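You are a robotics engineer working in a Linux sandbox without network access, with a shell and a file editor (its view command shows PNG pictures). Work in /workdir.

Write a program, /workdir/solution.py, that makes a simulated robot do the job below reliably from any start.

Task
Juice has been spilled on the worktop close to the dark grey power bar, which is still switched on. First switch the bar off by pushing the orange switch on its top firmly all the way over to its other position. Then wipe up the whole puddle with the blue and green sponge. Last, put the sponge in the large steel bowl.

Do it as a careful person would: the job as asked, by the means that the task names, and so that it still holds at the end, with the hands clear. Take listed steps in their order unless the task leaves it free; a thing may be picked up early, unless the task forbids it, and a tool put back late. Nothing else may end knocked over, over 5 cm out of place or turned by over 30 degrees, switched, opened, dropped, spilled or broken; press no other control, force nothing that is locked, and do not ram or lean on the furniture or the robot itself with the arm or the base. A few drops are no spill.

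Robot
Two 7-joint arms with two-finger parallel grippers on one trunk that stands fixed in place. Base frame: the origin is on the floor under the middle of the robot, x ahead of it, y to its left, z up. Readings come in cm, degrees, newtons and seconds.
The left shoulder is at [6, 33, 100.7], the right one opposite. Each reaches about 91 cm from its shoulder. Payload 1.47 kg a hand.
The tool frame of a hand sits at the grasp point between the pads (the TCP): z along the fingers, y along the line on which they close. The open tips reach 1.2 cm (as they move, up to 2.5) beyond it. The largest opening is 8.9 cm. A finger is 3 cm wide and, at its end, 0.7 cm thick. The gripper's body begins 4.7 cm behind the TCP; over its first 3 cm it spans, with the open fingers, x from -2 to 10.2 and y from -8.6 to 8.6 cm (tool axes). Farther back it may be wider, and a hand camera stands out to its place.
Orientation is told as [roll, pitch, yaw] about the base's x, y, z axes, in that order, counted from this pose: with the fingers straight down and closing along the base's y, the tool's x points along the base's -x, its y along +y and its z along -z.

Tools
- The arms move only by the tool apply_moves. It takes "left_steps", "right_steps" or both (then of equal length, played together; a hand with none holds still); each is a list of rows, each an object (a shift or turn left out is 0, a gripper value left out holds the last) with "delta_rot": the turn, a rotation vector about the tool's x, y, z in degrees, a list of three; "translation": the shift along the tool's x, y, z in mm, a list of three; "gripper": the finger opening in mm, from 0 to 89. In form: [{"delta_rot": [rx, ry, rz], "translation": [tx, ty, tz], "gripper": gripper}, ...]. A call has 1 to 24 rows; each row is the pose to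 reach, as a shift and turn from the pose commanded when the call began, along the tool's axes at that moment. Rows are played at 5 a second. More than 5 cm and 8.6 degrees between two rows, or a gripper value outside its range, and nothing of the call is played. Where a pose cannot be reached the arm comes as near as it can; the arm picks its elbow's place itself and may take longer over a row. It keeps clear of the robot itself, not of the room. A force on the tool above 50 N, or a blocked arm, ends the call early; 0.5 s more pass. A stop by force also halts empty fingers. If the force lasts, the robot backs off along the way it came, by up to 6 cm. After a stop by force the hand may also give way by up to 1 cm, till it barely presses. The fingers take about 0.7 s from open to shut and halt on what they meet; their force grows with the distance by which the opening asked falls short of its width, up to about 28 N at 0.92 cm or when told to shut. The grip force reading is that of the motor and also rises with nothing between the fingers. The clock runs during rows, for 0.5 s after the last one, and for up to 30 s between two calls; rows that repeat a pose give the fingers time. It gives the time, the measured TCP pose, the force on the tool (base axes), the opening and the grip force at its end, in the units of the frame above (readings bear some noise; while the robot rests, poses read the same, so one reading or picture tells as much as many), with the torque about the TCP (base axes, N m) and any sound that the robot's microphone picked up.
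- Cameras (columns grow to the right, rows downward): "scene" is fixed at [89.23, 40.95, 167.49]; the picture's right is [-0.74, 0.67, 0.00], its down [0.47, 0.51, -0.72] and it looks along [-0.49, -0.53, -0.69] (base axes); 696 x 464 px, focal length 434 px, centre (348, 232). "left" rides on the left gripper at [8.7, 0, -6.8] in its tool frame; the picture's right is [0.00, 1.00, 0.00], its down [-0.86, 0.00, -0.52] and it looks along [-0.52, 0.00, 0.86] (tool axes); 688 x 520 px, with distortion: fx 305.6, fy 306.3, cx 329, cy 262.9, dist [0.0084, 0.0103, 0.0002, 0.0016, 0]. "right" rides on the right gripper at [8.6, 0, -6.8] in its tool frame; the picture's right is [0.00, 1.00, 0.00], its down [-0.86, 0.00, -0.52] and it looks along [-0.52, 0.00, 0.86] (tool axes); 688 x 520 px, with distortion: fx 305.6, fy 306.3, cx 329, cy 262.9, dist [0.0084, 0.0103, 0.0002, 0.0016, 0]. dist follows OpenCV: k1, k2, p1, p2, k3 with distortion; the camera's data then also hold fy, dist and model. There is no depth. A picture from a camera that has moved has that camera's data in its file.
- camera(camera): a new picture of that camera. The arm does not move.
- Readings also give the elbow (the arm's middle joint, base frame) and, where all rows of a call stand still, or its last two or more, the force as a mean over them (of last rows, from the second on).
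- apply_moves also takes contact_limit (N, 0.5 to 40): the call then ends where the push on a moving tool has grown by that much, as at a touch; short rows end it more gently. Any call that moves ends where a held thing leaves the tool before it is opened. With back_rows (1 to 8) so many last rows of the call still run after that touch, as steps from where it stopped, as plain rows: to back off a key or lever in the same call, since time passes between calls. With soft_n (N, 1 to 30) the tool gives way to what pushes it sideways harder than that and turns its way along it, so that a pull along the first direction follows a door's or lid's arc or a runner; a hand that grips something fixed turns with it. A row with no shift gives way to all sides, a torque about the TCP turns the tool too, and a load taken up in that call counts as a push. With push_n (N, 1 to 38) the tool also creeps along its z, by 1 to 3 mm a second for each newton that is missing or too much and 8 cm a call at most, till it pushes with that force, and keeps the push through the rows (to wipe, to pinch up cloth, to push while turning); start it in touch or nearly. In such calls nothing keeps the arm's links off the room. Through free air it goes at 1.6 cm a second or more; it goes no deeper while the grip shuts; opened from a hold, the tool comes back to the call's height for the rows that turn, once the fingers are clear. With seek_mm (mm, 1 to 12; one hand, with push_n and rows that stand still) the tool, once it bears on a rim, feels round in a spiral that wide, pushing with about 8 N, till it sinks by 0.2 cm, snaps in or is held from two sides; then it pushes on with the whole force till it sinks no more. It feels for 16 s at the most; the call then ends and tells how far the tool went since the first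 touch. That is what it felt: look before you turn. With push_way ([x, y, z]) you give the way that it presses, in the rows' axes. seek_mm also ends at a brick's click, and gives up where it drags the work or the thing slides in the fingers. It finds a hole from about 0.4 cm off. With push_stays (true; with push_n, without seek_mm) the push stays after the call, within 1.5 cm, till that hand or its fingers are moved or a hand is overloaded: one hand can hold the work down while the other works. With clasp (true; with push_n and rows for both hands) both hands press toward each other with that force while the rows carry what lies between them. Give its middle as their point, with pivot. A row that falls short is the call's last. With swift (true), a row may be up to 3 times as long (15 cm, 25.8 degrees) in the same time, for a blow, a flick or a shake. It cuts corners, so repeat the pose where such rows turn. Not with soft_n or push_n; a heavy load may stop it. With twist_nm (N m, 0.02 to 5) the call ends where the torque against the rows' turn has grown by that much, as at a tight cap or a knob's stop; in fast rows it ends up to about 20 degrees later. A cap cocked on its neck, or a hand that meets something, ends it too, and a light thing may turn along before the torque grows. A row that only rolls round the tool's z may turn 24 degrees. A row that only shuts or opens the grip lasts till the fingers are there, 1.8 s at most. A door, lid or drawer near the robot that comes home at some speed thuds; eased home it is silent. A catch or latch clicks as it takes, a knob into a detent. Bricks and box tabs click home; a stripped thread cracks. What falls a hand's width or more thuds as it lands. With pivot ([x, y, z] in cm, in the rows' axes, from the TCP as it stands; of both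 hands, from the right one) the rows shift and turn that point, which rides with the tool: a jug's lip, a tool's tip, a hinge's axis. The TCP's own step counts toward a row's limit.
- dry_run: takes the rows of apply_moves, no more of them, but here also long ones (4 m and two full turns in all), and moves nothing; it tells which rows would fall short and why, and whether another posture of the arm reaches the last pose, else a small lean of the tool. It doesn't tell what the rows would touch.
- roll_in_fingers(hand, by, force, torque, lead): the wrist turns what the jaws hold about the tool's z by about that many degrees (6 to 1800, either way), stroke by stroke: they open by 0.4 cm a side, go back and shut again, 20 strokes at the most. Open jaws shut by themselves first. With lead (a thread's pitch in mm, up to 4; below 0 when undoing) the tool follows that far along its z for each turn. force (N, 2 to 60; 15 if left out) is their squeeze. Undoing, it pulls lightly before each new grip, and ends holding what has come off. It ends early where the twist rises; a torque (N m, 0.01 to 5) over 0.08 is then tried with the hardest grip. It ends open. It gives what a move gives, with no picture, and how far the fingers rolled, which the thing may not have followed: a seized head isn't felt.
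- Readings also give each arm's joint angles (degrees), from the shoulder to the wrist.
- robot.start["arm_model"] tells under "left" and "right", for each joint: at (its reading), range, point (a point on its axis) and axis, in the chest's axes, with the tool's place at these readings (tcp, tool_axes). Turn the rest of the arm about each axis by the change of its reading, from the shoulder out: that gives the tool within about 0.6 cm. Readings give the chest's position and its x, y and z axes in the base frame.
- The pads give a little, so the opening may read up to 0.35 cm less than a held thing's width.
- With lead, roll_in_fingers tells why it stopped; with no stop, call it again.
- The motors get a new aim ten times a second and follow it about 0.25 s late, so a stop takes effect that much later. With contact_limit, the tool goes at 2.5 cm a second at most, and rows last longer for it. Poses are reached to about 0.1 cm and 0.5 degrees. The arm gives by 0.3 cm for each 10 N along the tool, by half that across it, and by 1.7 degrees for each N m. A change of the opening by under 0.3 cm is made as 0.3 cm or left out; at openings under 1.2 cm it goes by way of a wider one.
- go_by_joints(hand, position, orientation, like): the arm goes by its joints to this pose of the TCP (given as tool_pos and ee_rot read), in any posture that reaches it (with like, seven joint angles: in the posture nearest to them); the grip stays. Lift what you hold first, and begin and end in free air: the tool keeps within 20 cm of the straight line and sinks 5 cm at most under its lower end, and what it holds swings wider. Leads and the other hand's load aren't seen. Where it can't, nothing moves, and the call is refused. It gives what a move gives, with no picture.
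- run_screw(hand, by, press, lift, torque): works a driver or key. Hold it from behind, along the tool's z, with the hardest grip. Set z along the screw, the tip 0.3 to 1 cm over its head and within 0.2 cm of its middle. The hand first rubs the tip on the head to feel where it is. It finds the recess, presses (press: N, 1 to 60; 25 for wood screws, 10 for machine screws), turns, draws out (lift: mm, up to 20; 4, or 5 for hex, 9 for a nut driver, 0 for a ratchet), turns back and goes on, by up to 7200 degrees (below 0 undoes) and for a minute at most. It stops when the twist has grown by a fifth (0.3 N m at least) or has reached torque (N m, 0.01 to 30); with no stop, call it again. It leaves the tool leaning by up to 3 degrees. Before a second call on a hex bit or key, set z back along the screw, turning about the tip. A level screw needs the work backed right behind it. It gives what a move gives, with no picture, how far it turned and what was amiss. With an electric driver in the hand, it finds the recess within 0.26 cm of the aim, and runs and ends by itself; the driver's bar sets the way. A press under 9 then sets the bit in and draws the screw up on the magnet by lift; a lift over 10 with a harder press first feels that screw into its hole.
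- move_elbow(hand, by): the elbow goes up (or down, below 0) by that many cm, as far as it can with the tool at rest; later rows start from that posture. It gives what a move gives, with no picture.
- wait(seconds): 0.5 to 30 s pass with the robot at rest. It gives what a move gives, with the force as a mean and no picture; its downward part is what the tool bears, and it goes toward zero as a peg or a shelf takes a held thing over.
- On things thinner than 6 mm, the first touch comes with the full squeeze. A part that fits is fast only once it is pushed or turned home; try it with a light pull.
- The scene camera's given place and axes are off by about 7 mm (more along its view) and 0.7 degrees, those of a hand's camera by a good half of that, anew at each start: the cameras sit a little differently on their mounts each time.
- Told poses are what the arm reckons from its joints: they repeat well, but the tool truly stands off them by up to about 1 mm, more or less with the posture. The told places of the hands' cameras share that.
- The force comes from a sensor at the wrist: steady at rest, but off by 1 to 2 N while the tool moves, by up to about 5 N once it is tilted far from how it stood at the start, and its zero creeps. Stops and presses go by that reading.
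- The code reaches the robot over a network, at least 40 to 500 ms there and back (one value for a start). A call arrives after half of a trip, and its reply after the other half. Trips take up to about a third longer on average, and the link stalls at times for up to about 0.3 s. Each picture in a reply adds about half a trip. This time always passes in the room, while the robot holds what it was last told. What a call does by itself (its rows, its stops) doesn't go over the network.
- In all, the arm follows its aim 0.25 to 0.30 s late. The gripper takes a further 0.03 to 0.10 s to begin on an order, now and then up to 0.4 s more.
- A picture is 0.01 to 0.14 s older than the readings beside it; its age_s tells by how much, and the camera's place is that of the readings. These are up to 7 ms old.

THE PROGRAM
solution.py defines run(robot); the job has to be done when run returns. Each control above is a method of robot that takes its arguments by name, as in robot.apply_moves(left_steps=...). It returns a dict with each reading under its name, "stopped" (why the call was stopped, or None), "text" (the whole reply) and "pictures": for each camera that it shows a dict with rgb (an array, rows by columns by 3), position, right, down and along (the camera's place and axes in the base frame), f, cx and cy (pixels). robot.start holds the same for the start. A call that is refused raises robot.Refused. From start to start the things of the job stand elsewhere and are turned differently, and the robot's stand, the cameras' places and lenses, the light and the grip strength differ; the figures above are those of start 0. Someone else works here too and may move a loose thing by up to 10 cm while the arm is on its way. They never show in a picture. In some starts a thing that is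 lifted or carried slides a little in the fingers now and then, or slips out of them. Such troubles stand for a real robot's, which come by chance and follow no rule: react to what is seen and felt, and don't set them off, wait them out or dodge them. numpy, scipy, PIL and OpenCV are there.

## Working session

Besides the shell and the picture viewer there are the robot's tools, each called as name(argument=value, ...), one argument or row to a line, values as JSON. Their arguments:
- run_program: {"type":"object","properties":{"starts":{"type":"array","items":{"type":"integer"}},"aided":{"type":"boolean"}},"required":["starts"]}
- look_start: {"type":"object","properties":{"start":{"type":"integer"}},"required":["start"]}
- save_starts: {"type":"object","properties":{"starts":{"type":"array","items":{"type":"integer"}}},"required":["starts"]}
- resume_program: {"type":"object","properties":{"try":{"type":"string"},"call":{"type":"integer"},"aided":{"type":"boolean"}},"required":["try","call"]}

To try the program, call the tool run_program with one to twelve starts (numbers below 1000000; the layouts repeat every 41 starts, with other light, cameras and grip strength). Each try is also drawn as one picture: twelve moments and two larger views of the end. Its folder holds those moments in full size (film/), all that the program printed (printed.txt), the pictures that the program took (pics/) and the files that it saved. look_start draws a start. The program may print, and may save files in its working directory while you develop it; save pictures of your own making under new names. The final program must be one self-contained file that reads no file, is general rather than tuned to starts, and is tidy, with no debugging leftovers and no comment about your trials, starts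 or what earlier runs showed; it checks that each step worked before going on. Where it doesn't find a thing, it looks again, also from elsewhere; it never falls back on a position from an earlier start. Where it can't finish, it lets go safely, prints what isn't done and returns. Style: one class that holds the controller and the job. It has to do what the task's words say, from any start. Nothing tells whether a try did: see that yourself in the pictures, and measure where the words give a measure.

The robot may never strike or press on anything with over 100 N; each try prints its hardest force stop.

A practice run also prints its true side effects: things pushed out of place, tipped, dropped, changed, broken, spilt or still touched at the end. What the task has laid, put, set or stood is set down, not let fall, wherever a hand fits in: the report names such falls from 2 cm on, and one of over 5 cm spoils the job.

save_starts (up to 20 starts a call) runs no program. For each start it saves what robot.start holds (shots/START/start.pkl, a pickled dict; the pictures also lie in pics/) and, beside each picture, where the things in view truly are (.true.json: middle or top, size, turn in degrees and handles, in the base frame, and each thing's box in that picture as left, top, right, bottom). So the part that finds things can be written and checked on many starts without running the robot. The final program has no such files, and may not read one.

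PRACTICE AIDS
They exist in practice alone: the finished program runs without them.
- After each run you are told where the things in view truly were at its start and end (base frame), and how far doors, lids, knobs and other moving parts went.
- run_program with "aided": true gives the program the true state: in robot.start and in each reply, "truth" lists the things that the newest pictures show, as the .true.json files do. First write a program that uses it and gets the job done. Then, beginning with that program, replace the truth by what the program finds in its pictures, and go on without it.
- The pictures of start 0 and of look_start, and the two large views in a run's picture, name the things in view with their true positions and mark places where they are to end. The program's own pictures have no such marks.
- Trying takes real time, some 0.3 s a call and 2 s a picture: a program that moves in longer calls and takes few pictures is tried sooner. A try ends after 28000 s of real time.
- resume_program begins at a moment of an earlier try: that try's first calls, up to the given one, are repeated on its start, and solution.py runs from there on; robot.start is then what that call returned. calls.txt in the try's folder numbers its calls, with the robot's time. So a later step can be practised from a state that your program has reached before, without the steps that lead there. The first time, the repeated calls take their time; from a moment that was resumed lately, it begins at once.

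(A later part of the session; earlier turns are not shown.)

```bash
cd /workdir; cat dev/trace.py; cat dev/pics.py; cat dev/t1.py; cat dev/cs.py; ls runs; cat runs/008*/trace.txt
```

```text
# ---- development tracing (not part of the final program)
def _fmt(v):
    if isinstance(v, SimpleNamespace):
        return '{' + ' '.join(f'{k}={_fmt(x)}' for k, x in vars(v).items() if np.size(x) < 8) + '}' if not hasattr(v, 'light') else 'view'
    if isinstance(v, np.ndarray):
        return str(np.round(v.astype(float), 1).tolist()).replace(' ', '') if v.size < 8 else f'arr{v.shape}'
    if isinstance(v, (float, np.floating)):
        return f'{v:.2f}'
    if isinstance(v, (tuple, list)):
        return '(' + ','.join(_fmt(x) for x in v[:4]) + ')'
    return str(v)[:30]
_LOG = open('trace.txt', 'w', buffering=1)
def _wrap(name, quiet=False):
    f = getattr(SpillJob, name)
    def g(self, *a, **k):
        if not quiet: print('#', name, *map(_fmt, a), file=_LOG)
        r = f(self, *a, **k)
        if name == 'play':
            h = a[0]; s = self.state
            extra = [l[:160] for l in s['text'].split('\n') if not l.startswith(('left_', 'right_', 'clock', 'chest')) and 'joints allow' not in l]
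            print(f"  t{s['clock']} {h[0]} n{len(a[1])} {k} to{_fmt(a[1][-1])} at{s[h+'_tool_pos']} F{s[h+'_ft_force']} w{s[h+'_width']}/{s[h+'_gripper_force']} E{np.round(s[h+'_elbow']).tolist()}", *extra, file=_LOG)
        elif name == 'view':
            print('  pic', a[0], ('seat %.2f' % self.seating(r)) if self.grasp and a[0] == 'right' else '', file=_LOG)
        elif name == 'plan_grasp' and a[1] > 1.5: pass
        elif quiet or r is not None: print('  =', name, _fmt(r), file=_LOG)
        return r
    setattr(SpillJob, name, g)
for _n in 'play view force find_bar find_sponge find_bowl find_puddle juice_left lamp_is_lit plan_grasp plan_slide'.split(): _wrap(_n, True)
for _n in 'push_switch pick_up slide_sponge close_on_sponge rub stow set_down let_go survey_puddle'.split(): _wrap(_n)
import sys,glob,json,re;sys.path.insert(0,'/workdir');sys.path.insert(0,'/workdir/dev')
from mont import *
def load(f):
    p=json.load(open(f[:-4]+'.json'));p={k:(np.array(v) if isinstance(v,list) else v) for k,v in p.items()}
    p['rgb']=cv2.imread(f)[...,::-1].copy();return p
def rundir(n): return glob.glob(f'/workdir/runs/{int(n):03d}_*')[0]
if __name__=='__main__':
    # run cols scale [calls]
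    fs=[f for f in sorted(glob.glob(rundir(sys.argv[1])+'/pics/*.png')) if '/000_' not in f]
    if len(sys.argv)>4:
        a=sys.argv[4]
        if ':' in a: fs=fs[slice(*[int(x) if x else None for x in a.split(':')])]
        else: fs=[f for f in fs if int(f.split('/')[-1][:3]) in map(int,a.split(','))]
    mont([lab(load(f)['rgb'],f.split('/')[-1][:-4]) for f in fs],int(sys.argv[2]),'/workdir/view/a.png',float(sys.argv[3]))
import sys;sys.path.insert(0,'dev');sys.path.insert(0,'.')
from cs import *
from main import *
import time
class R:pass
for s in S:
    r=R();r.start=L(s);j=SpillJob(r);T=truth(s)
    sw=np.array(T['power bar switch']['centre'][:2]);sp=np.array(T['sponge']['centre'][:2]);bo=np.array(T['steel mixing bowl']['centre'][:2])
    line=f'{s:2d} '
    for c in ['left','right','scene']:
        v=j.view(c,r.start['pictures'][c]);b=j.find_bar(v)
        j.bar=SimpleNamespace(switch=sw)
        p=j.find_puddle(v);q=j.find_sponge(v);o=j.find_bowl(v)
        n=np.linalg.norm
        line+='| '+(f'b{n(b.switch-sw):.1f} {b.angle:.0f} {b.score:.2f}' if b else 'b-'.ljust(13))+' '+(f'p{n(p.mean(0)-sw-[-16,-3.5]):.1f}' if p is not None else 'p-  ')+' '+(f's{n(q.place-sp):.1f}/{q.misfit:.1f}' if q else 's-     ')+' '+(f'o{n(o.place-bo):.1f}/{o.score:.2f}' if o else 'o-       ')
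    print(line,np.round(j.lens['right'],1),np.round(j.pose['left'][3:]),np.round(j.pose['right'][3:]))
p=np.array([0,0,0,40,20.]);import base
print(np.abs(j.axes_of(p)-base.ori(220,20)).max())
import sys;sys.path.insert(0,'dev');sys.path.insert(0,'.')
from mont import *;from vis import *
S=list(range(20))+list(range(21,31))
def truth(s):
    T={}
    for c in ['scene','left','right']:
        for t in json.load(open(f'shots/{s}/pics/000_{c}.true.json'))['things']: T[t['name']]=t
    return T
if __name__=='__main__':
    out={}
    for s in S:
        d=L(s);T=truth(s);sw=np.array(T['power bar switch']['centre']);sp=np.array(T['sponge']['centre'])
        for c,p in d['pictures'].items():
            im=cv2.GaussianBlur(p['rgb'].astype(np.float32),(0,0),0.8)
            v=im.sum(-1);w=np.median(im[v>=np.percentile(v,65)],0);n=(im+4)/(w+4)
            for name,P in dict(green=sp+[0,0,1.6],puddle=sw+[-16,-3.5,-3.9],bar=sw+[0,-6,-0.5],teal=sw+[26,3.5,-2.2],chest=sw+[-12,22,7.3],table=sw+[-23,-3,-3.9],switch=sw+[0,0,0.3]).items():
                u,vv=np.round(project(p,P)).astype(int)
                if 6<u<im.shape[1]-7 and 6<vv<im.shape[0]-7:
                    a=n[vv-2:vv+3,u-2:u+3].reshape(-1,3)
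                    if name=='switch':
                        a=n[vv-6:vv+7,u-6:u+7].reshape(-1,3);a=a[[np.argmax(a[:,0]-a[:,2])]]
                    a=np.median(a,0);out.setdefault(name,[]).append([a.max(),np.log(a[0]/a[1]),np.log(a[2]/a[1])])
            out.setdefault('white',[]).append([w[1],np.log(w[0]/w[1]),np.log(w[2]/w[1])])
    for k,a in out.items(): print(k,len(a));print(np.round(np.percentile(a,[2,15,50,85,98],axis=0).T,2))
    ims=[]
    for s,c in [(3,'left'),(4,'left'),(9,'left'),(16,'scene'),(27,'scene'),(11,'scene')]:
        p=L(s)['pictures'][c];bo=np.array(truth(s)['steel mixing bowl']['centre']);k=3
        im=cv2.resize(p['rgb'],None,fx=k,fy=k,interpolation=cv2.INTER_CUBIC)
        a=np.linspace(0,2*np.pi,90)
        for h,r in [(0.2,4.8),(1.5,7),(3,8.6),(5,10.1),(7.5,11.3),(10,12.1),(12.5,13)]:
            for u in project(p,np.c_[bo[0]+r*np.cos(a),bo[1]+r*np.sin(a),0*a+90+h]): cv2.circle(im,tuple(np.round((u+.5)*k-.5).astype(int)),1,(255,0,0),-1)
        u,v=(project(p,bo)*k).astype(int);u=np.clip(u,300,im.shape[1]-300)
        ims.append(im[v-280:v+250,u-300:u+300])
    mont(ims,3,'view/a.png',0.9)
003_start3
004_start3
005_start0
006_start3
007_start0
008_start0
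  pic left 
  pic scene 
  pic right 
  = find_bar {switch=[65.1,19.9] angle=271.00 score=0.91 offset=2.10 end=[65.1,22.0]}
  = find_bar {switch=[64.4,19.8] angle=270.00 score=0.78 offset=2.90 end=[64.4,22.7]}
  = find_bar None
  t4.9 l n20 {'opening': 0} to[56.5,20.2,110.3,-34.4,17.4] at[56.57, 20.21, 110.31] F[0.1, 0.2, 0.0] w0.0/23.3 E[9.0, 33.0, 130.0]
  t6.1 l n3 {'opening': 0} to[59.5,21.2,108.6,-12.5,20.0] at[59.53, 21.13, 108.66] F[0.0, 0.3, 0.2] w0.0/22.4 E[10.0, 32.0, 130.0]
  pic left 
  = find_bar {switch=[65.5,20.6] angle=271.50 score=0.78 offset=2.15 end=[65.4,22.8]}
  = lamp_is_lit False
# push_switch 0.25
  t8.8 l n8 {'opening': 0} to[65.6,16.1,97.3,1.5,0.0] at[65.6, 16.12, 97.23] F[-0.1, -0.1, 0.0] w0.0/22.8 E[24.0, 27.0, 123.0]
  = force [0.0,0.0,0.0]
  t12.0 l n9 {'contact_limit': 3.0} to[65.6,16.1,94.8,1.5,0.0] at[65.61, 16.16, 95.83] F[-0.3, -0.1, 0.6] w0.0/22.7 E[24.0, 27.0, 123.0] stopped in row 7 (left hand): the force on the tool changed by as much as was asked; the commanded pose now lies on the row's line, as far along as the tool got
  = force [-0.2,0.0,0.3]
  t14.2 l n4 {'contact_limit': 3.0} to[65.6,16.2,94.8,1.4,0.0] at[65.62, 16.16, 95.83] F[-0.2, 0.0, 0.4] w0.0/22.8 E[24.0, 27.0, 123.0] stopped in row 3 (left hand): the force on the tool changed by as much as was asked; the commanded pose now lies on the row's line, as far along as the tool got
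  = force [-0.1,-0.1,0.2]
  t16.5 l n4 {'contact_limit': 3.0} to[65.6,16.2,94.8,1.4,0.0] at[65.63, 16.16, 95.83] F[-0.3, -0.1, 0.6] w0.0/23.0 E[24.0, 27.0, 123.0] stopped in row 3 (left hand): the force on the tool changed by as much as was asked; the commanded pose now lies on the row's line, as far along as the tool got
  = force [-0.3,0.0,0.3]
  t19.4 l n6 {} to[65.4,23.1,98.0,1.5,0.0] at[65.32, 23.19, 97.97] F[-0.1, 0.2, 0.0] w0.0/22.6 E[23.0, 30.0, 125.0]
  t21.0 l n5 {'contact_limit': 5.0} to[65.4,23.1,96.1,1.5,0.0] at[65.31, 23.11, 96.04] F[-0.2, 0.0, 0.1] w0.0/22.7 E[23.0, 30.0, 125.0]
  t25.3 l n18 {'contact_limit': 12.0} to[65.5,19.6,96.1,1.5,0.0] at[65.43, 20.42, 96.11] F[-2.2, 10.6, 1.3] w0.0/22.2 E[24.0, 29.0, 124.0]
  t26.7 l n4 {} to[65.5,20.4,99.1,1.5,0.0] at[65.42, 20.44, 98.98] F[-0.1, 0.0, -0.3] w0.0/23.0 E[24.0, 29.0, 124.0]
  t28.9 l n7 {'opening': 0} to[59.8,21.9,108.6,-11.8,20.0] at[59.74, 21.98, 108.58] F[0.0, 0.2, 0.0] w0.0/22.8 E[10.0, 32.0, 130.0]
  pic left 
  = find_bar {switch=[65.4,19.7] angle=271.50 score=0.85 offset=3.35 end=[65.3,23.0]}
  = lamp_is_lit False
# survey_puddle
  pic left 
  = find_puddle arr(248, 2)
  t31.1 l n5 {'opening': 0} to[43.8,18.8,108.6,-20.6,20.0] at[43.71, 18.88, 108.62] F[0.1, 0.4, 0.0] w0.0/22.6 E[-4.0, 36.0, 129.0]
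  pic left 
  = find_puddle arr(332, 2)
  t33.1 l n6 {'opening': 0} to[46.3,21.8,108.6,-60.6,20.0] at[46.3, 21.85, 108.6] F[0.0, 0.0, 0.1] w0.0/22.8 E[0.0, 38.0, 130.0]
  pic left 
  = find_puddle arr(323, 2)
  t36.0 l n10 {} to[44.0,39.0,116.7,9.0,10.0] at[43.93, 39.1, 116.57] F[0.1, 0.0, -0.5] w0.0/22.3 E[-1.0, 35.0, 130.0]
# pick_up
  pic scene 
  = find_sponge {place=[60.1,-11.9] angle=94.03 shape=(9.50,6.50,3.20) misfit=0.30}
  t40.8 r n20 {'opening': 0} to[52.4,-13.8,110.5,35.8,18.2] at[52.36, -13.75, 110.47] F[0.2, 0.2, 0.1] w0.0/22.5 E[6.0, -33.0, 130.0]
  t41.9 r n2 {'opening': 0} to[54.7,-14.0,108.6,21.3,20.0] at[54.69, -14.0, 108.63] F[0.2, -0.2, 0.3] w0.0/22.9 E[7.0, -32.0, 130.0]
  pic right 
  = find_sponge {place=[61.4,-10.4] angle=93.99 shape=(9.50,6.50,3.20) misfit=0.29}
  = find_bowl None
  pic scene 
  = find_bowl {place=[47.8,-37.2] score=0.37}
  = plan_grasp {pose=[61.4,-10.8,93.3,94.0,16.0] opening=8.85 squeeze=4.42 ahead=0.36 room=5.00 merit=4.45}
  t45.0 r n10 {'opening': 8.85} to[61.4,-10.8,108.5,94.0,16.0] at[61.38, -10.78, 108.4] F[0.4, 0.3, -0.2] w8.88/0.0 E[21.0, -29.0, 126.0]
  pic right 
  = find_bowl None
  pic scene 
  = find_bowl {place=[48.0,-37.5] score=0.37}
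  t46.9 r n4 {} to[61.4,-10.8,97.8,94.0,16.0] at[61.33, -10.74, 97.84] F[0.2, 0.2, 0.2] w8.88/0.1 E[21.0, -29.0, 126.0]
  pic right 
  = find_sponge {place=[60.8,-11.1] angle=93.95 shape=(9.50,6.50,3.20) misfit=0.90}
# close_on_sponge {pose=[61.4,-10.8,93.3,94.0,16.0] opening=8.85 squeeze=4.42 ahead=0.36 room=5.00 merit=4.45}
  t49.5 r n9 {'contact_limit': 5.0} to[61.4,-10.8,93.3,94.0,16.0] at[61.39, -10.72, 93.27] F[0.5, 0.0, 0.2] w8.88/0.0 E[22.0, -29.0, 126.0]
  pic right 
  = find_sponge {place=[60.8,-11.4] angle=93.88 shape=(9.50,6.50,3.20) misfit=1.50}
  t51.5 r n4 {'opening': 4.42} to[61.4,-10.8,93.3,94.0,16.0] at[61.45, -10.73, 93.55] F[0.1, -0.5, 3.1] w4.63/7.2 E[22.0, -29.0, 126.0]
  pic right 
  t53.2 r n4 {} to[61.4,-10.8,95.8,94.0,16.0] at[61.37, -10.8, 95.85] F[-0.1, 0.2, -0.2] w4.6/6.2 E[22.0, -29.0, 126.0]
  = close_on_sponge True
# rub ([51.9,11.5,93.3,49.2,16.0],[52.8,22.1,93.3,49.2,16.0],[50.9,22.3,93.3,49.2,16.0],[50.0,11.7,93.3,49.2,16.0])
  t56.2 r n12 {} to[51.9,11.5,95.8,49.2,16.0] at[51.85, 11.5, 95.86] F[0.5, 0.0, 0.0] w4.6/6.0 E[18.0, -23.0, 126.0]
  = force [0.4,0.1,0.1]
  = force [0.5,0.2,0.1]
  t60.9 r n11 {'contact_limit': 3.0} to[51.9,11.5,92.5,49.2,16.0] at[51.9, 11.56, 93.75] F[0.3, -0.1, 1.5] w4.63/6.6 E[18.0, -22.0, 126.0] stopped in row 9 (right hand): the force on the tool changed by as much as was asked; the commanded pose now lies on the row's line, as far along as the tool go
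  = force [0.2,-0.1,1.5]
  = force [0.2,0.0,1.5]
  t64.0 r n1 {} to[51.9,11.6,93.4,49.3,16.1] at[51.94, 11.57, 93.65] F[0.4, 0.0, 2.8] w4.63/6.9 E[18.0, -22.0, 126.0]
  = force [0.2,0.0,2.8]
  t65.9 r n1 {} to[51.9,11.6,93.2,49.3,16.1] at[51.9, 11.56, 93.52] F[0.2, 0.2, 3.8] w4.68/7.2 E[18.0, -22.0, 126.0]
  = force [0.2,0.4,3.9]
  t67.9 r n1 {} to[51.9,11.6,93.1,49.3,16.1] at[51.92, 11.59, 93.48] F[-0.2, -0.1, 4.1] w4.68/7.7 E[18.0, -22.0, 126.0]
  t72.5 r n20 {} to[50.0,11.7,93.1,49.2,16.0] at[49.94, 11.76, 93.49] F[0.3, 2.0, 3.5] w4.63/7.4 E[17.0, -22.0, 126.0]
  t77.1 r n20 {} to[46.3,14.3,93.1,49.2,16.0] at[46.29, 14.47, 93.45] F[0.7, 2.5, 3.9] w4.63/7.0 E[16.0, -22.0, 126.0]
  t78.2 r n2 {} to[46.1,12.0,93.1,49.2,16.0] at[46.11, 12.11, 93.45] F[0.3, 1.9, 3.8] w4.63/7.4 E[15.0, -23.0, 127.0]
  = force [0.7,2.0,3.8]
  t80.1 r n1 {} to[46.1,12.0,93.0,49.2,16.0] at[46.1, 12.08, 93.41] F[0.1, 1.7, 4.4] w4.63/7.2 E[15.0, -23.0, 127.0]
  = force [0.1,1.9,4.4]
  t85.8 r n20 {} to[48.0,11.8,93.0,49.2,16.0] at[48.02, 12.01, 93.41] F[0.4, 2.2, 4.1] w4.63/7.2 E[16.0, -23.0, 127.0]
  t90.5 r n20 {} to[52.1,13.9,93.0,49.2,16.0] at[52.09, 14.03, 93.37] F[0.2, 2.6, 4.4] w4.63/7.3 E[19.0, -21.0, 125.0]
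  t91.5 r n2 {} to[51.9,11.5,93.0,49.2,16.0] at[51.91, 11.66, 93.37] F[0.5, 2.3, 4.4] w4.63/7.3 E[18.0, -22.0, 126.0]
  t92.7 r n3 {} to[51.9,11.5,96.0,49.2,16.0] at[51.92, 11.42, 95.98] F[0.1, 0.0, -0.6] w4.6/6.0 E[18.0, -23.0, 126.0]
  t95.4 r n10 {} to[39.5,9.1,102.3,49.2,16.0] at[39.51, 9.07, 102.34] F[0.6, 0.0, -0.2] w4.6/6.0 E[9.0, -29.0, 130.0]
  pic right seat 0.89
  pic left 
  = juice_left None
  = juice_left None
# stow
  pic right seat 0.89
  = find_bowl None
  pic scene 
  = find_bowl {place=[47.8,-37.2] score=0.62}
  t100.9 r n20 {} to[47.1,-32.4,108.8,-0.0,16.0] at[47.1, -32.4, 108.84] F[0.6, 0.2, -0.3] w4.6/6.3 E[-2.0, -38.0, 129.0]
  t102.2 r n3 {} to[48.0,-37.3,108.8,-5.8,16.0] at[47.83, -37.33, 108.95] F[0.0, 0.1, -0.3] w4.6/6.2 E[-1.0, -37.0, 129.0]
  pic right seat 0.88
  = find_bowl {place=[49.2,-35.2] score=0.37}
  t104.6 r n8 {} to[49.5,-35.1,108.8,27.0,16.0] at[49.36, -35.16, 108.91] F[0.5, 0.1, -0.4] w4.6/6.0 E[1.0, -38.0, 130.0]
  pic right seat 0.89
  = find_bowl {place=[49.0,-35.2] score=0.41}
  t105.9 r n2 {} to[49.2,-35.1,107.3,27.0,16.0] at[49.13, -35.21, 107.41] F[0.1, -0.1, -0.4] w4.6/6.1 E[1.0, -39.0, 129.0]
# set_down 93.85
  t111.1 r n20 {'contact_limit': 6.0} to[49.2,-35.1,95.8,27.0,16.0] at[49.14, -35.16, 95.87] F[0.2, 0.3, -0.2] w4.6/6.0 E[3.0, -38.0, 130.0]
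  = force [0.1,0.3,-0.1]
  t114.6 r n9 {'contact_limit': 2.5} to[49.2,-35.1,93.3,27.0,16.0] at[49.14, -35.18, 94.16] F[-0.1, -0.2, 1.0] w4.63/6.9 E[4.0, -38.0, 130.0] stopped in row 9 (right hand): the force on the tool changed by as much as was asked; the commanded pose now lies on the row's line, as far along as the tool go
  = force [0.0,-0.2,0.9]
# let_go 7.90
  t117.1 r n4 {'opening': 7.899999999999999} to[49.1,-35.2,94.2,26.8,15.9] at[49.12, -35.18, 94.14] F[0.3, -0.1, -0.5] w7.92/0.1 E[4.0, -38.0, 130.0]
  t118.6 r n4 {} to[49.1,-35.2,97.7,26.8,15.9] at[49.13, -35.19, 97.67] F[0.2, 0.0, -0.1] w7.92/0.0 E[2.0, -38.0, 130.0]
  t120.2 r n5 {} to[49.1,-35.2,108.5,26.8,15.9] at[49.13, -35.16, 108.47] F[0.2, 0.0, -0.1] w7.92/0.0 E[1.0, -38.0, 130.0]
  = stow True
  t122.1 r n5 {'opening': 0} to[43.2,-35.0,108.6,-3.0,20.0] at[43.15, -34.97, 108.57] F[0.3, 0.0, 0.0] w0.0/22.4 E[-7.0, -38.0, 127.0]
  pic right 
  = find_sponge {place=[49.3,-34.8] angle=26.28 shape=(9.50,6.50,3.20) misfit=0.77}
  = find_bowl {place=[49.5,-35.2] score=0.44}
  t123.1 l n1 {} to[44.0,39.0,116.7,9.0,10.0] at[43.92, 39.07, 116.59] F[-0.1, -0.2, 0.1] w0.0/22.8 E[-1.0, 35.0, 130.0]
  t124.4 r n3 {} to[44.0,-39.0,116.7,-9.0,10.0] at[43.98, -38.97, 116.63] F[0.5, 0.1, -0.6] w0.0/22.5 E[-1.0, -36.0, 129.0]
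```

```bash
cd /workdir; sed -n 308,520p main.py
```

```text
    @staticmethod
    def outlines(mask, least_pixels):
        found, _ = cv2.findContours(mask.astype(np.uint8), cv2.RETR_EXTERNAL, cv2.CHAIN_APPROX_NONE)
        return [outline for outline in found if cv2.contourArea(outline) >= least_pixels]

    @staticmethod
    def rectangle(points):
        """Middle, direction of the long side, length and width of the least rectangle round points."""
        middle, (a, b), angle = cv2.minAreaRect(np.asarray(points, np.float32))
        return np.array(middle), angle if a >= b else angle + 90, max(a, b), min(a, b)

    def find_bar(self, view):
        """The dark bar that bears a small orange knob, and how far from its end the knob stands."""
        pale = np.where(view.hidden, 0.5, np.clip((view.light - 0.45) / 0.3, 0, 1))

        def light(points, origin, angle, z=TOP + BAR_HEIGHT):
            points = np.c_[self.lay(points, origin, angle), np.full(len(points), z)]
            return np.nan_to_num(self.sample(view, pale, points), nan=0.5)

        def contrast(switch, angle, band):
            flanks = self.fill((-1, BAR_LENGTH - 4), (-1, 1), spacing=0.5)
            flanks = flanks[np.abs(flanks[:, 1]) == 1]
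            outer, inner = (flanks * (1, BAR_WIDTH / 2 + d) for d in (band, -band))
            beside = np.maximum(light(outer, switch, angle), light(outer, switch, angle, TOP))
            return beside.mean() - light(inner, switch, angle).mean()

        best = None
        orange = (view.red > 0.33) & (view.blue < -0.3) & (view.light > 0.6)
        for outline in self.outlines(orange, 4):
            switch, _, length, _ = self.rectangle(self.on_level(view, outline, SWITCH_TOP))
            if not 0.9 < length < 3.2 or np.median(light(self.fill((-2, 2), (-2, 2), spacing=0.5), switch, 0)) > 0.55:
                continue
            angle = max(np.arange(0, 360, 4.0), key=lambda a: contrast(switch, a, 1.4))
            score = contrast(switch, angle, 1.4)
            if score > (best.score if best else 0.4):
                best = SimpleNamespace(switch=switch, angle=angle, score=score)
        if best:
            best.angle = max(best.angle + np.arange(-6, 6.1, 0.5), key=lambda a: contrast(best.switch, a, 0.25))
            offsets = np.arange(1.3, 4.6, 0.05)
            profile = np.array([light(self.fill((-d, -d), (-1.6, 1.6), spacing=0.4), best.switch, best.angle).mean()
                                for d in offsets])
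            best.offset = offsets[4:-4][np.argmax(profile[8:] - profile[:-8])]
            best.end = best.switch - best.offset * self.unit(best.angle)
        return best

    def lamp_is_lit(self, view, bar):
        points = self.lay(self.fill((4.8, 6.6), (-0.9, 0.9), (TOP + BAR_HEIGHT,) * 2, spacing=0.06), bar.end, bar.angle)
        green = np.where(view.light > 0.4, -np.maximum(view.red, view.blue), 0)
        return np.nanmax(self.sample(view, green, points)) > 0.15

    def juice_patches(self, view, tint, least_area):
        """Outlines, on the worktop, of what has the colour of juice."""
        wet = (view.red - view.blue > tint) & (view.red > 0.2 * tint) & (view.red < 0.36) & (view.light > 0.5)
        wet = cv2.morphologyEx(wet.astype(np.uint8), cv2.MORPH_OPEN, np.ones((3, 3), np.uint8))
        patches = [self.on_level(view, outline, TOP) for outline in self.outlines(wet, 6)]
        return [patch for patch in patches if cv2.contourArea(patch) > least_area]

    def find_puddle(self, view):
        """The outline of the largest patch of juice near the bar."""
        patches = [patch for patch in self.juice_patches(view, 0.3, 8.0)
                   if np.linalg.norm(patch - self.bar.switch, axis=1).max() < 40
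                   and np.nanmean(self.sample(view, view.light, np.c_[patch, np.full(len(patch), TOP)])) > 0.7]
        return max(patches, key=cv2.contourArea, default=None)

    def juice_left(self, view):
        """Outline points of any juice on or near the puddle's place."""
        hull = cv2.convexHull(self.puddle)
        patches = [patch for patch in self.juice_patches(view, 0.2, 0.15)
                   if cv2.pointPolygonTest(hull, patch.mean(0).tolist(), True) > -4]
        return np.vstack(patches) if patches else None

    @staticmethod
    def sponge_colours(view):
        seen = view.light > 0.1
        green = seen & (view.red < -0.45) & (view.blue < -0.3)
        blue = seen & (view.red < -0.4) & (view.blue > 0.3)
        return green, cv2.morphologyEx((green | blue).astype(np.uint8), cv2.MORPH_CLOSE, np.ones((5, 5), np.uint8)) > 0

    def find_sponge(self, view):
        """The sponge's place, direction and resting shape; misfit tells how well its outline agrees."""
        green, either = self.sponge_colours(view)
        best = None
        for mask, shapes in ((green, SPONGE_RESTS[:1]), (either, SPONGE_RESTS)):
            for outline, shape in itertools.product(self.outlines(mask, 100), shapes):
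                points = self.on_level(view, outline, TOP + shape[2])
                place, angle, length, width = self.rectangle(points)
                misfit = abs(length - shape[0]) + abs(width - shape[1]) + 0.5 * (mask is either)
                misfit += 10 * max(0, 0.85 - cv2.contourArea(points) / max(length * width, 1e-3))
                if misfit < 7 and (best is None or misfit < best.misfit):
                    best = SimpleNamespace(place=place, angle=angle, shape=shape, misfit=misfit)
        return best

    def find_bowl(self, view):
        """The middle of the circle that has the rim's size at the rim's height."""
        cell = 0.25
        x, y = np.meshgrid(np.arange(15, 100, cell), np.arange(-85, 35, cell), indexing="ij")
        level = self.sample(view, np.minimum(view.light, 1.2), np.stack([x, y, np.full_like(x, RIM)], -1))
        slope_x, slope_y = np.nan_to_num(np.gradient(cv2.GaussianBlur(level, (0, 0), 0.8)))
        edges = (slope_x + 1j * slope_y) ** 2 / (slope_x ** 2 + slope_y ** 2 + 0.04 ** 2)
        ticks = cell * np.arange(-56, 57)
        offsets = ticks[:, None] + 1j * ticks
        ring = np.exp(-0.5 * ((np.abs(offsets) - BOWL_RADII[-1]) / 0.3) ** 2)
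        ring = ring / ring.sum() * np.exp(2j * np.angle(offsets))
        score = sum(cv2.filter2D(part(edges).astype(np.float32), -1, part(ring), borderType=cv2.BORDER_CONSTANT)
                    for part in (np.real, np.imag))
        peak = np.unravel_index(score.argmax(), score.shape)
        return SimpleNamespace(place=np.array([x[peak], y[peak]]), score=score[peak]) if score[peak] > 0.33 else None

    def update_bowl(self, view):
        """Takes the bowl's place from a view by the hand, or else by the scene camera; True if seen."""
        found = self.find_bowl(view) or self.find_bowl(self.view("scene"))
        if found:
            self.bowl = found.place
        return found is not None

    # ------------------------------------------------------------------ the switch

    def inspect_bar(self, place):
        """Sees the bar from straight above its switch; notes whether its lamp is lit."""
        for swing in (0.0, -35.0, 35.0):
            view = self.look_down("left", place, swing=swing)
            bar = self.find_bar(view)
            if bar is None:
                continue
            place = bar.switch
            if bar.score > 0.6 and np.linalg.norm(place - view.place[:2]) < 5:
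                bar.lit = self.lamp_is_lit(view, bar)
                return bar
        return None

    def push_switch(self, depth):
        """Feels the bar's top with shut fingers, then slides the knob on against its stop."""
        along = self.unit(self.bar.angle)
        heading = self.facing("left", self.bar.switch, self.bar.angle + 90)
        if abs(heading - self.bearing("left", self.bar.switch)) > 90:
            heading = self.facing("left", self.bar.switch, heading + 180)

        def tips_at(distance, z, lean):
            back = (self.tip_reach(0) * self.unit(lean)[1] - 0.04 * lean) * self.unit(heading)
            return np.r_[self.bar.switch + distance * along - back, z + self.tip_drop(0, lean), heading, lean]

        top = TOP + BAR_HEIGHT
        lean = next((a for a in (0.0, 5.0, 10.0, 15.0) if self.reaches("left", tips_at(4.5, top + 3, a))), 20.0)
        self.travel("left", tips_at(4.5, top + 1.5, lean), opening=0)
        if not self.lower_to_touch("left", tips_at(4.5, top - 1.0, lean)[2], 3.0):
            return
        top = self.pose["left"][2] - self.tip_drop(0, lean)
        self.go("left", tips_at(4.5, top + 2.2, lean), tips_at(-2.5, top + 2.2, lean), step=2.0)
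        self.go("left", tips_at(-2.5, top + depth, lean), step=0.4, contact_limit=5.0)
        self.go("left", tips_at(1.0, top + depth, lean), step=0.2, contact_limit=SWITCH_FORCE)
        clear = self.pose["left"] - np.r_[0.8 * along, 0, 0, 0]
        self.go("left", clear, self.raised(clear, 3.0), step=1.0)

    def switch_off(self):
        views = [self.view(name, self.robot.start["pictures"][name]) for name in ("left", "scene", "right")]
        found = max(filter(None, map(self.find_bar, views)), key=lambda bar: bar.score, default=None)
        self.bar = self.inspect_bar(found.switch) if found else None
        if self.bar is None:
            found = self.search("left", self.find_bar)
            self.bar = self.inspect_bar(found.switch) if found else None
        if self.bar is None:
            raise RuntimeError("the power bar's switch was not found")
        first = self.bar.switch
        for depth in (0.25, 0.15, 0.3):
            self.push_switch(depth)
            self.bar = self.inspect_bar(self.bar.switch) or self.bar
            moved = (self.bar.switch - first) @ self.unit(self.bar.angle)
            if moved > 0.75 * (SWITCH_OFF - SWITCH_ON) and not self.bar.lit:
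                return
        raise RuntimeError("the switch did not go over")

    # ------------------------------------------------------------------ taking the sponge

    def sponge_body(self, sponge, base=TOP):
        length, width, height = sponge.shape
        points = self.fill((-length / 2, length / 2), (-width / 2, width / 2), (base, base + height))
        return self.lay(points, sponge.place, sponge.angle)

    def is_in_bowl(self, sponge):
        return self.bowl is not None and np.linalg.norm(sponge.place - self.bowl) < BOWL_RADII[2]

    def locate_sponge(self, guess=None):
        """Sees the sponge, and the bowl with it, from straight above."""
        if guess is None:
            found = self.search("right", self.find_sponge, map(self.view, ("scene", "right", "left")))
            if found is None:
                raise RuntimeError("the sponge was not found")
            guess = found.place
        for _ in range(3):
            view = self.look_down("right", guess)
            self.sponge = self.find_sponge(view)
            if self.sponge is None:
                found = self.search("right", self.find_sponge, map(self.view, ("scene", "left")))
                guess = found.place if found else guess
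                continue
            guess = self.sponge.place
            if np.linalg.norm(guess - view.place[:2]) < (12 if self.sponge.misfit < 1.0 else 4):
                break
        if self.sponge is None:
            raise RuntimeError("the sponge was not found")
        self.update_bowl(view)
        return view

    def plan_grasp(self, sponge, margin):
        """A clear grasp across the sponge, leaning enough for the arm to reach all of the puddle."""
        _, width, height = sponge.shape
        base = TOP + BOWL_HEIGHTS[0] * self.is_in_bowl(sponge)
        squeeze = 0.68 * width
        needed = self.wipe_path() if "wipe up the puddle" in self.to_do else []
        plans = []
        for lean in LEANS:
            z = base + height - 2.5 + self.tip_drop(squeeze, lean)
            if not all(self.reaches("right", np.r_[p, z + 4, self.wipe_heading(), lean]) for p in needed):
```

```bash
cd /workdir; cat mont.py; cat dev/vis.py; ls runs/008*/ runs/008*/pics | head -80; cat shots/0/pics/000_scene.true.json | head -c 3000
```

```text
import pickle,numpy as np,cv2,sys,json
def L(s): return pickle.load(open(f'shots/{s}/start.pkl','rb'))
def mont(ims,cols,name,scale=1):
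    h=max(i.shape[0] for i in ims);w=max(i.shape[1] for i in ims)
    rows=(len(ims)+cols-1)//cols
    M=np.zeros((rows*h,cols*w,3),np.uint8)
    for k,i in enumerate(ims): M[k//cols*h:k//cols*h+i.shape[0],k%cols*w:k%cols*w+i.shape[1]]=i
    if scale!=1: M=cv2.resize(M,None,fx=scale,fy=scale,interpolation=cv2.INTER_AREA if scale<1 else cv2.INTER_CUBIC)
    cv2.imwrite(name,M[...,::-1])
def lab(i,t):
    i=i.copy();cv2.putText(i,str(t),(5,25),0,0.8,(255,0,0),2);return i
if __name__=='__main__':
    for k in range(0,20,10):
        mont([lab(L(s)['pictures']['scene']['rgb'],s) for s in range(k+1,k+10)],3,f'view/scene{k}.png',0.9)
    for s in range(20):
        d=L(s);T={}
        for c in ['scene','left','right']:
            for t in json.load(open(f'shots/{s}/pics/000_{c}.true.json'))['things']: T[t['name']]=t
        sw=T.get('power bar switch',{})
        print(s,d['left_tool_pos'],d['right_tool_pos'],'sw',sw.get('centre'),sw.get('axis'),sw.get('now'),sw.get('shut_open'),'sp',T['sponge']['centre'],'bowl',T['steel mixing bowl']['centre'],T['steel mixing bowl']['size'],len(T))
import numpy as np, cv2
def project(p,P):
    d=np.asarray(P,float)-p['position']
    z=d@p['along'];x=d@p['right']/z;y=d@p['down']/z
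    k=p.get('dist')
    if k is not None:
        r=x*x+y*y;g=1+r*(k[0]+r*(k[1]+r*k[4]))
        x,y=x*g+2*k[2]*x*y+k[3]*(r+2*x*x),y*g+k[2]*(r+2*y*y)+2*k[3]*x*y
    return np.stack([p['cx']+p['f']*x,p['cy']+p.get('fy',p['f'])*y],-1)
def rays(p,uv):
    uv=np.asarray(uv,float).reshape(-1,1,2)
    K=np.array([[p['f'],0,p['cx']],[0,p.get('fy',p['f']),p['cy']],[0,0,1]])
    n=cv2.undistortPoints(uv,K,np.asarray(p.get('dist',np.zeros(5)),float)).reshape(-1,2)
    return n[:,:1]*p['right']+n[:,1:]*p['down']+p['along']
def onplane(p,uv,z):
    r=rays(p,uv);return p['position']+r*((z-p['position'][2])/r[:,2:])
def ortho(p,z,x0,x1,y0,y1,res=0.05,grid=True):
    X,Y=np.meshgrid(np.arange(x0,x1,res),np.arange(y0,y1,res),indexing='ij')
    uv=project(p,np.stack([X,Y,np.full_like(X,z)],-1)).astype(np.float32)
    o=cv2.remap(p['rgb'],uv[...,0],uv[...,1],cv2.INTER_CUBIC)
    if grid:
        for x in range(int(np.ceil(x0)),int(x1)+1):
            for y in range(int(np.ceil(y0)),int(y1)+1):
                c=(int(round((y-y0)/res)),int(round((x-x0)/res)))
                cv2.circle(o,c,2 if x%5==0 and y%5==0 else 1,(255,0,0) if x%5==0 or y%5==0 else (0,200,255),-1)
                if x%5==0 and y%5==0: cv2.putText(o,f'{x},{y}',c,0,0.35,(255,0,255),1)
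    return o
runs/008_start0/:
calls.txt
film
film.png
pics
printed.txt
solution.py
trace.txt

runs/008_start0/pics:
000_left.json
000_left.png
000_right.json
000_right.png
000_scene.json
000_scene.png
004_left.json
004_left.png
021_left.json
021_left.png
022_left.json
022_left.png
025_left.json
025_left.png
027_left.json
027_left.png
029_scene.json
029_scene.png
033_right.json
033_right.png
034_scene.json
034_scene.png
036_right.json
036_right.png
037_scene.json
037_scene.png
039_right.json
039_right.png
041_right.json
041_right.png
044_right.json
044_right.png
074_right.json
074_right.png
075_left.json
075_left.png
076_right.json
076_right.png
077_scene.json
077_scene.png
081_right.json
081_right.png
083_right.json
083_right.png
095_right.json
095_right.png
{"time_s": 0.0, "things": [{"name": "power bar switch", "centre": [65.3, 20.3, 93.9], "handles": [[65.3, 20.3, 94.0]], "moves": "slides", "axis": [0.0, 1.0, 0.0], "now": 1.0, "shut_open": [0.0, 1.0], "box": [368, 407, 378, 418]}, {"name": "sponge", "centre": [61.2, -11.0, 91.6], "corners": [[57.9, -6.7, 90.3], [58.5, -15.7, 90.3], [64.5, -15.2, 90.3], [63.9, -6.3, 91.7]], "top_z": 93.2, "box": [259, 274, 308, 322]}, {"name": "steel mixing bowl", "centre": [49.1, -35.7, 96.2], "size": [26.0, 25.6, 12.5], "yaw": 100.0, "tilt": 0, "foot_top_z": [90.0, 102.5], "box": [203, 152, 312, 235]}, {"name": "cards drawer", "centre": [53.5, 37.7, 97.5], "handles": [[60.5, 37.7, 97.2]], "moves": "slides", "axis": [1.0, 0.0, 0.0], "now": 0.0, "shut_open": [0.0, 10.0], "box": [462, 434, 496, 464]}, {"name": "memory card", "centre": [56.7, 36.1, 96.1], "size": [2.4, 0.2, 3.2], "yaw": 85.0, "tilt": 90, "foot_top_z": [96.0, 96.2], "box": [472, 440, 487, 454]}, {"name": "headers drawer", "centre": [53.5, 37.7, 92.0], "handles": [[60.5,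 37.7, 91.8]], "moves": "slides", "axis": [1.0, 0.0, 0.0], "now": 0.0, "shut_open": [0.0, 10.0], "box": [455, 447, 470, 464]}, {"name": "system master stick", "centre": [62.6, 28.8, 90.4], "size": [1.5, 0.7, 4.9], "yaw": 102.0, "tilt": 90, "foot_top_z": [90.0, 90.7], "box": [408, 432, 429, 463]}, {"name": "parts chest", "centre": [53.0, 46.0, 95.6], "size": [25.2, 13.0, 11.2], "yaw": 90.0, "tilt": 0, "foot_top_z": [90.0, 101.2], "box": [452, 375, 627, 464]}, {"name": "black wide plug", "centre": [69.3, 14.0, 91.2], "size": [1.5, 0.7, 4.0], "yaw": 90.0, "tilt": 90, "foot_top_z": [90.8, 91.6], "box": [322, 401, 338, 416]}]}
```

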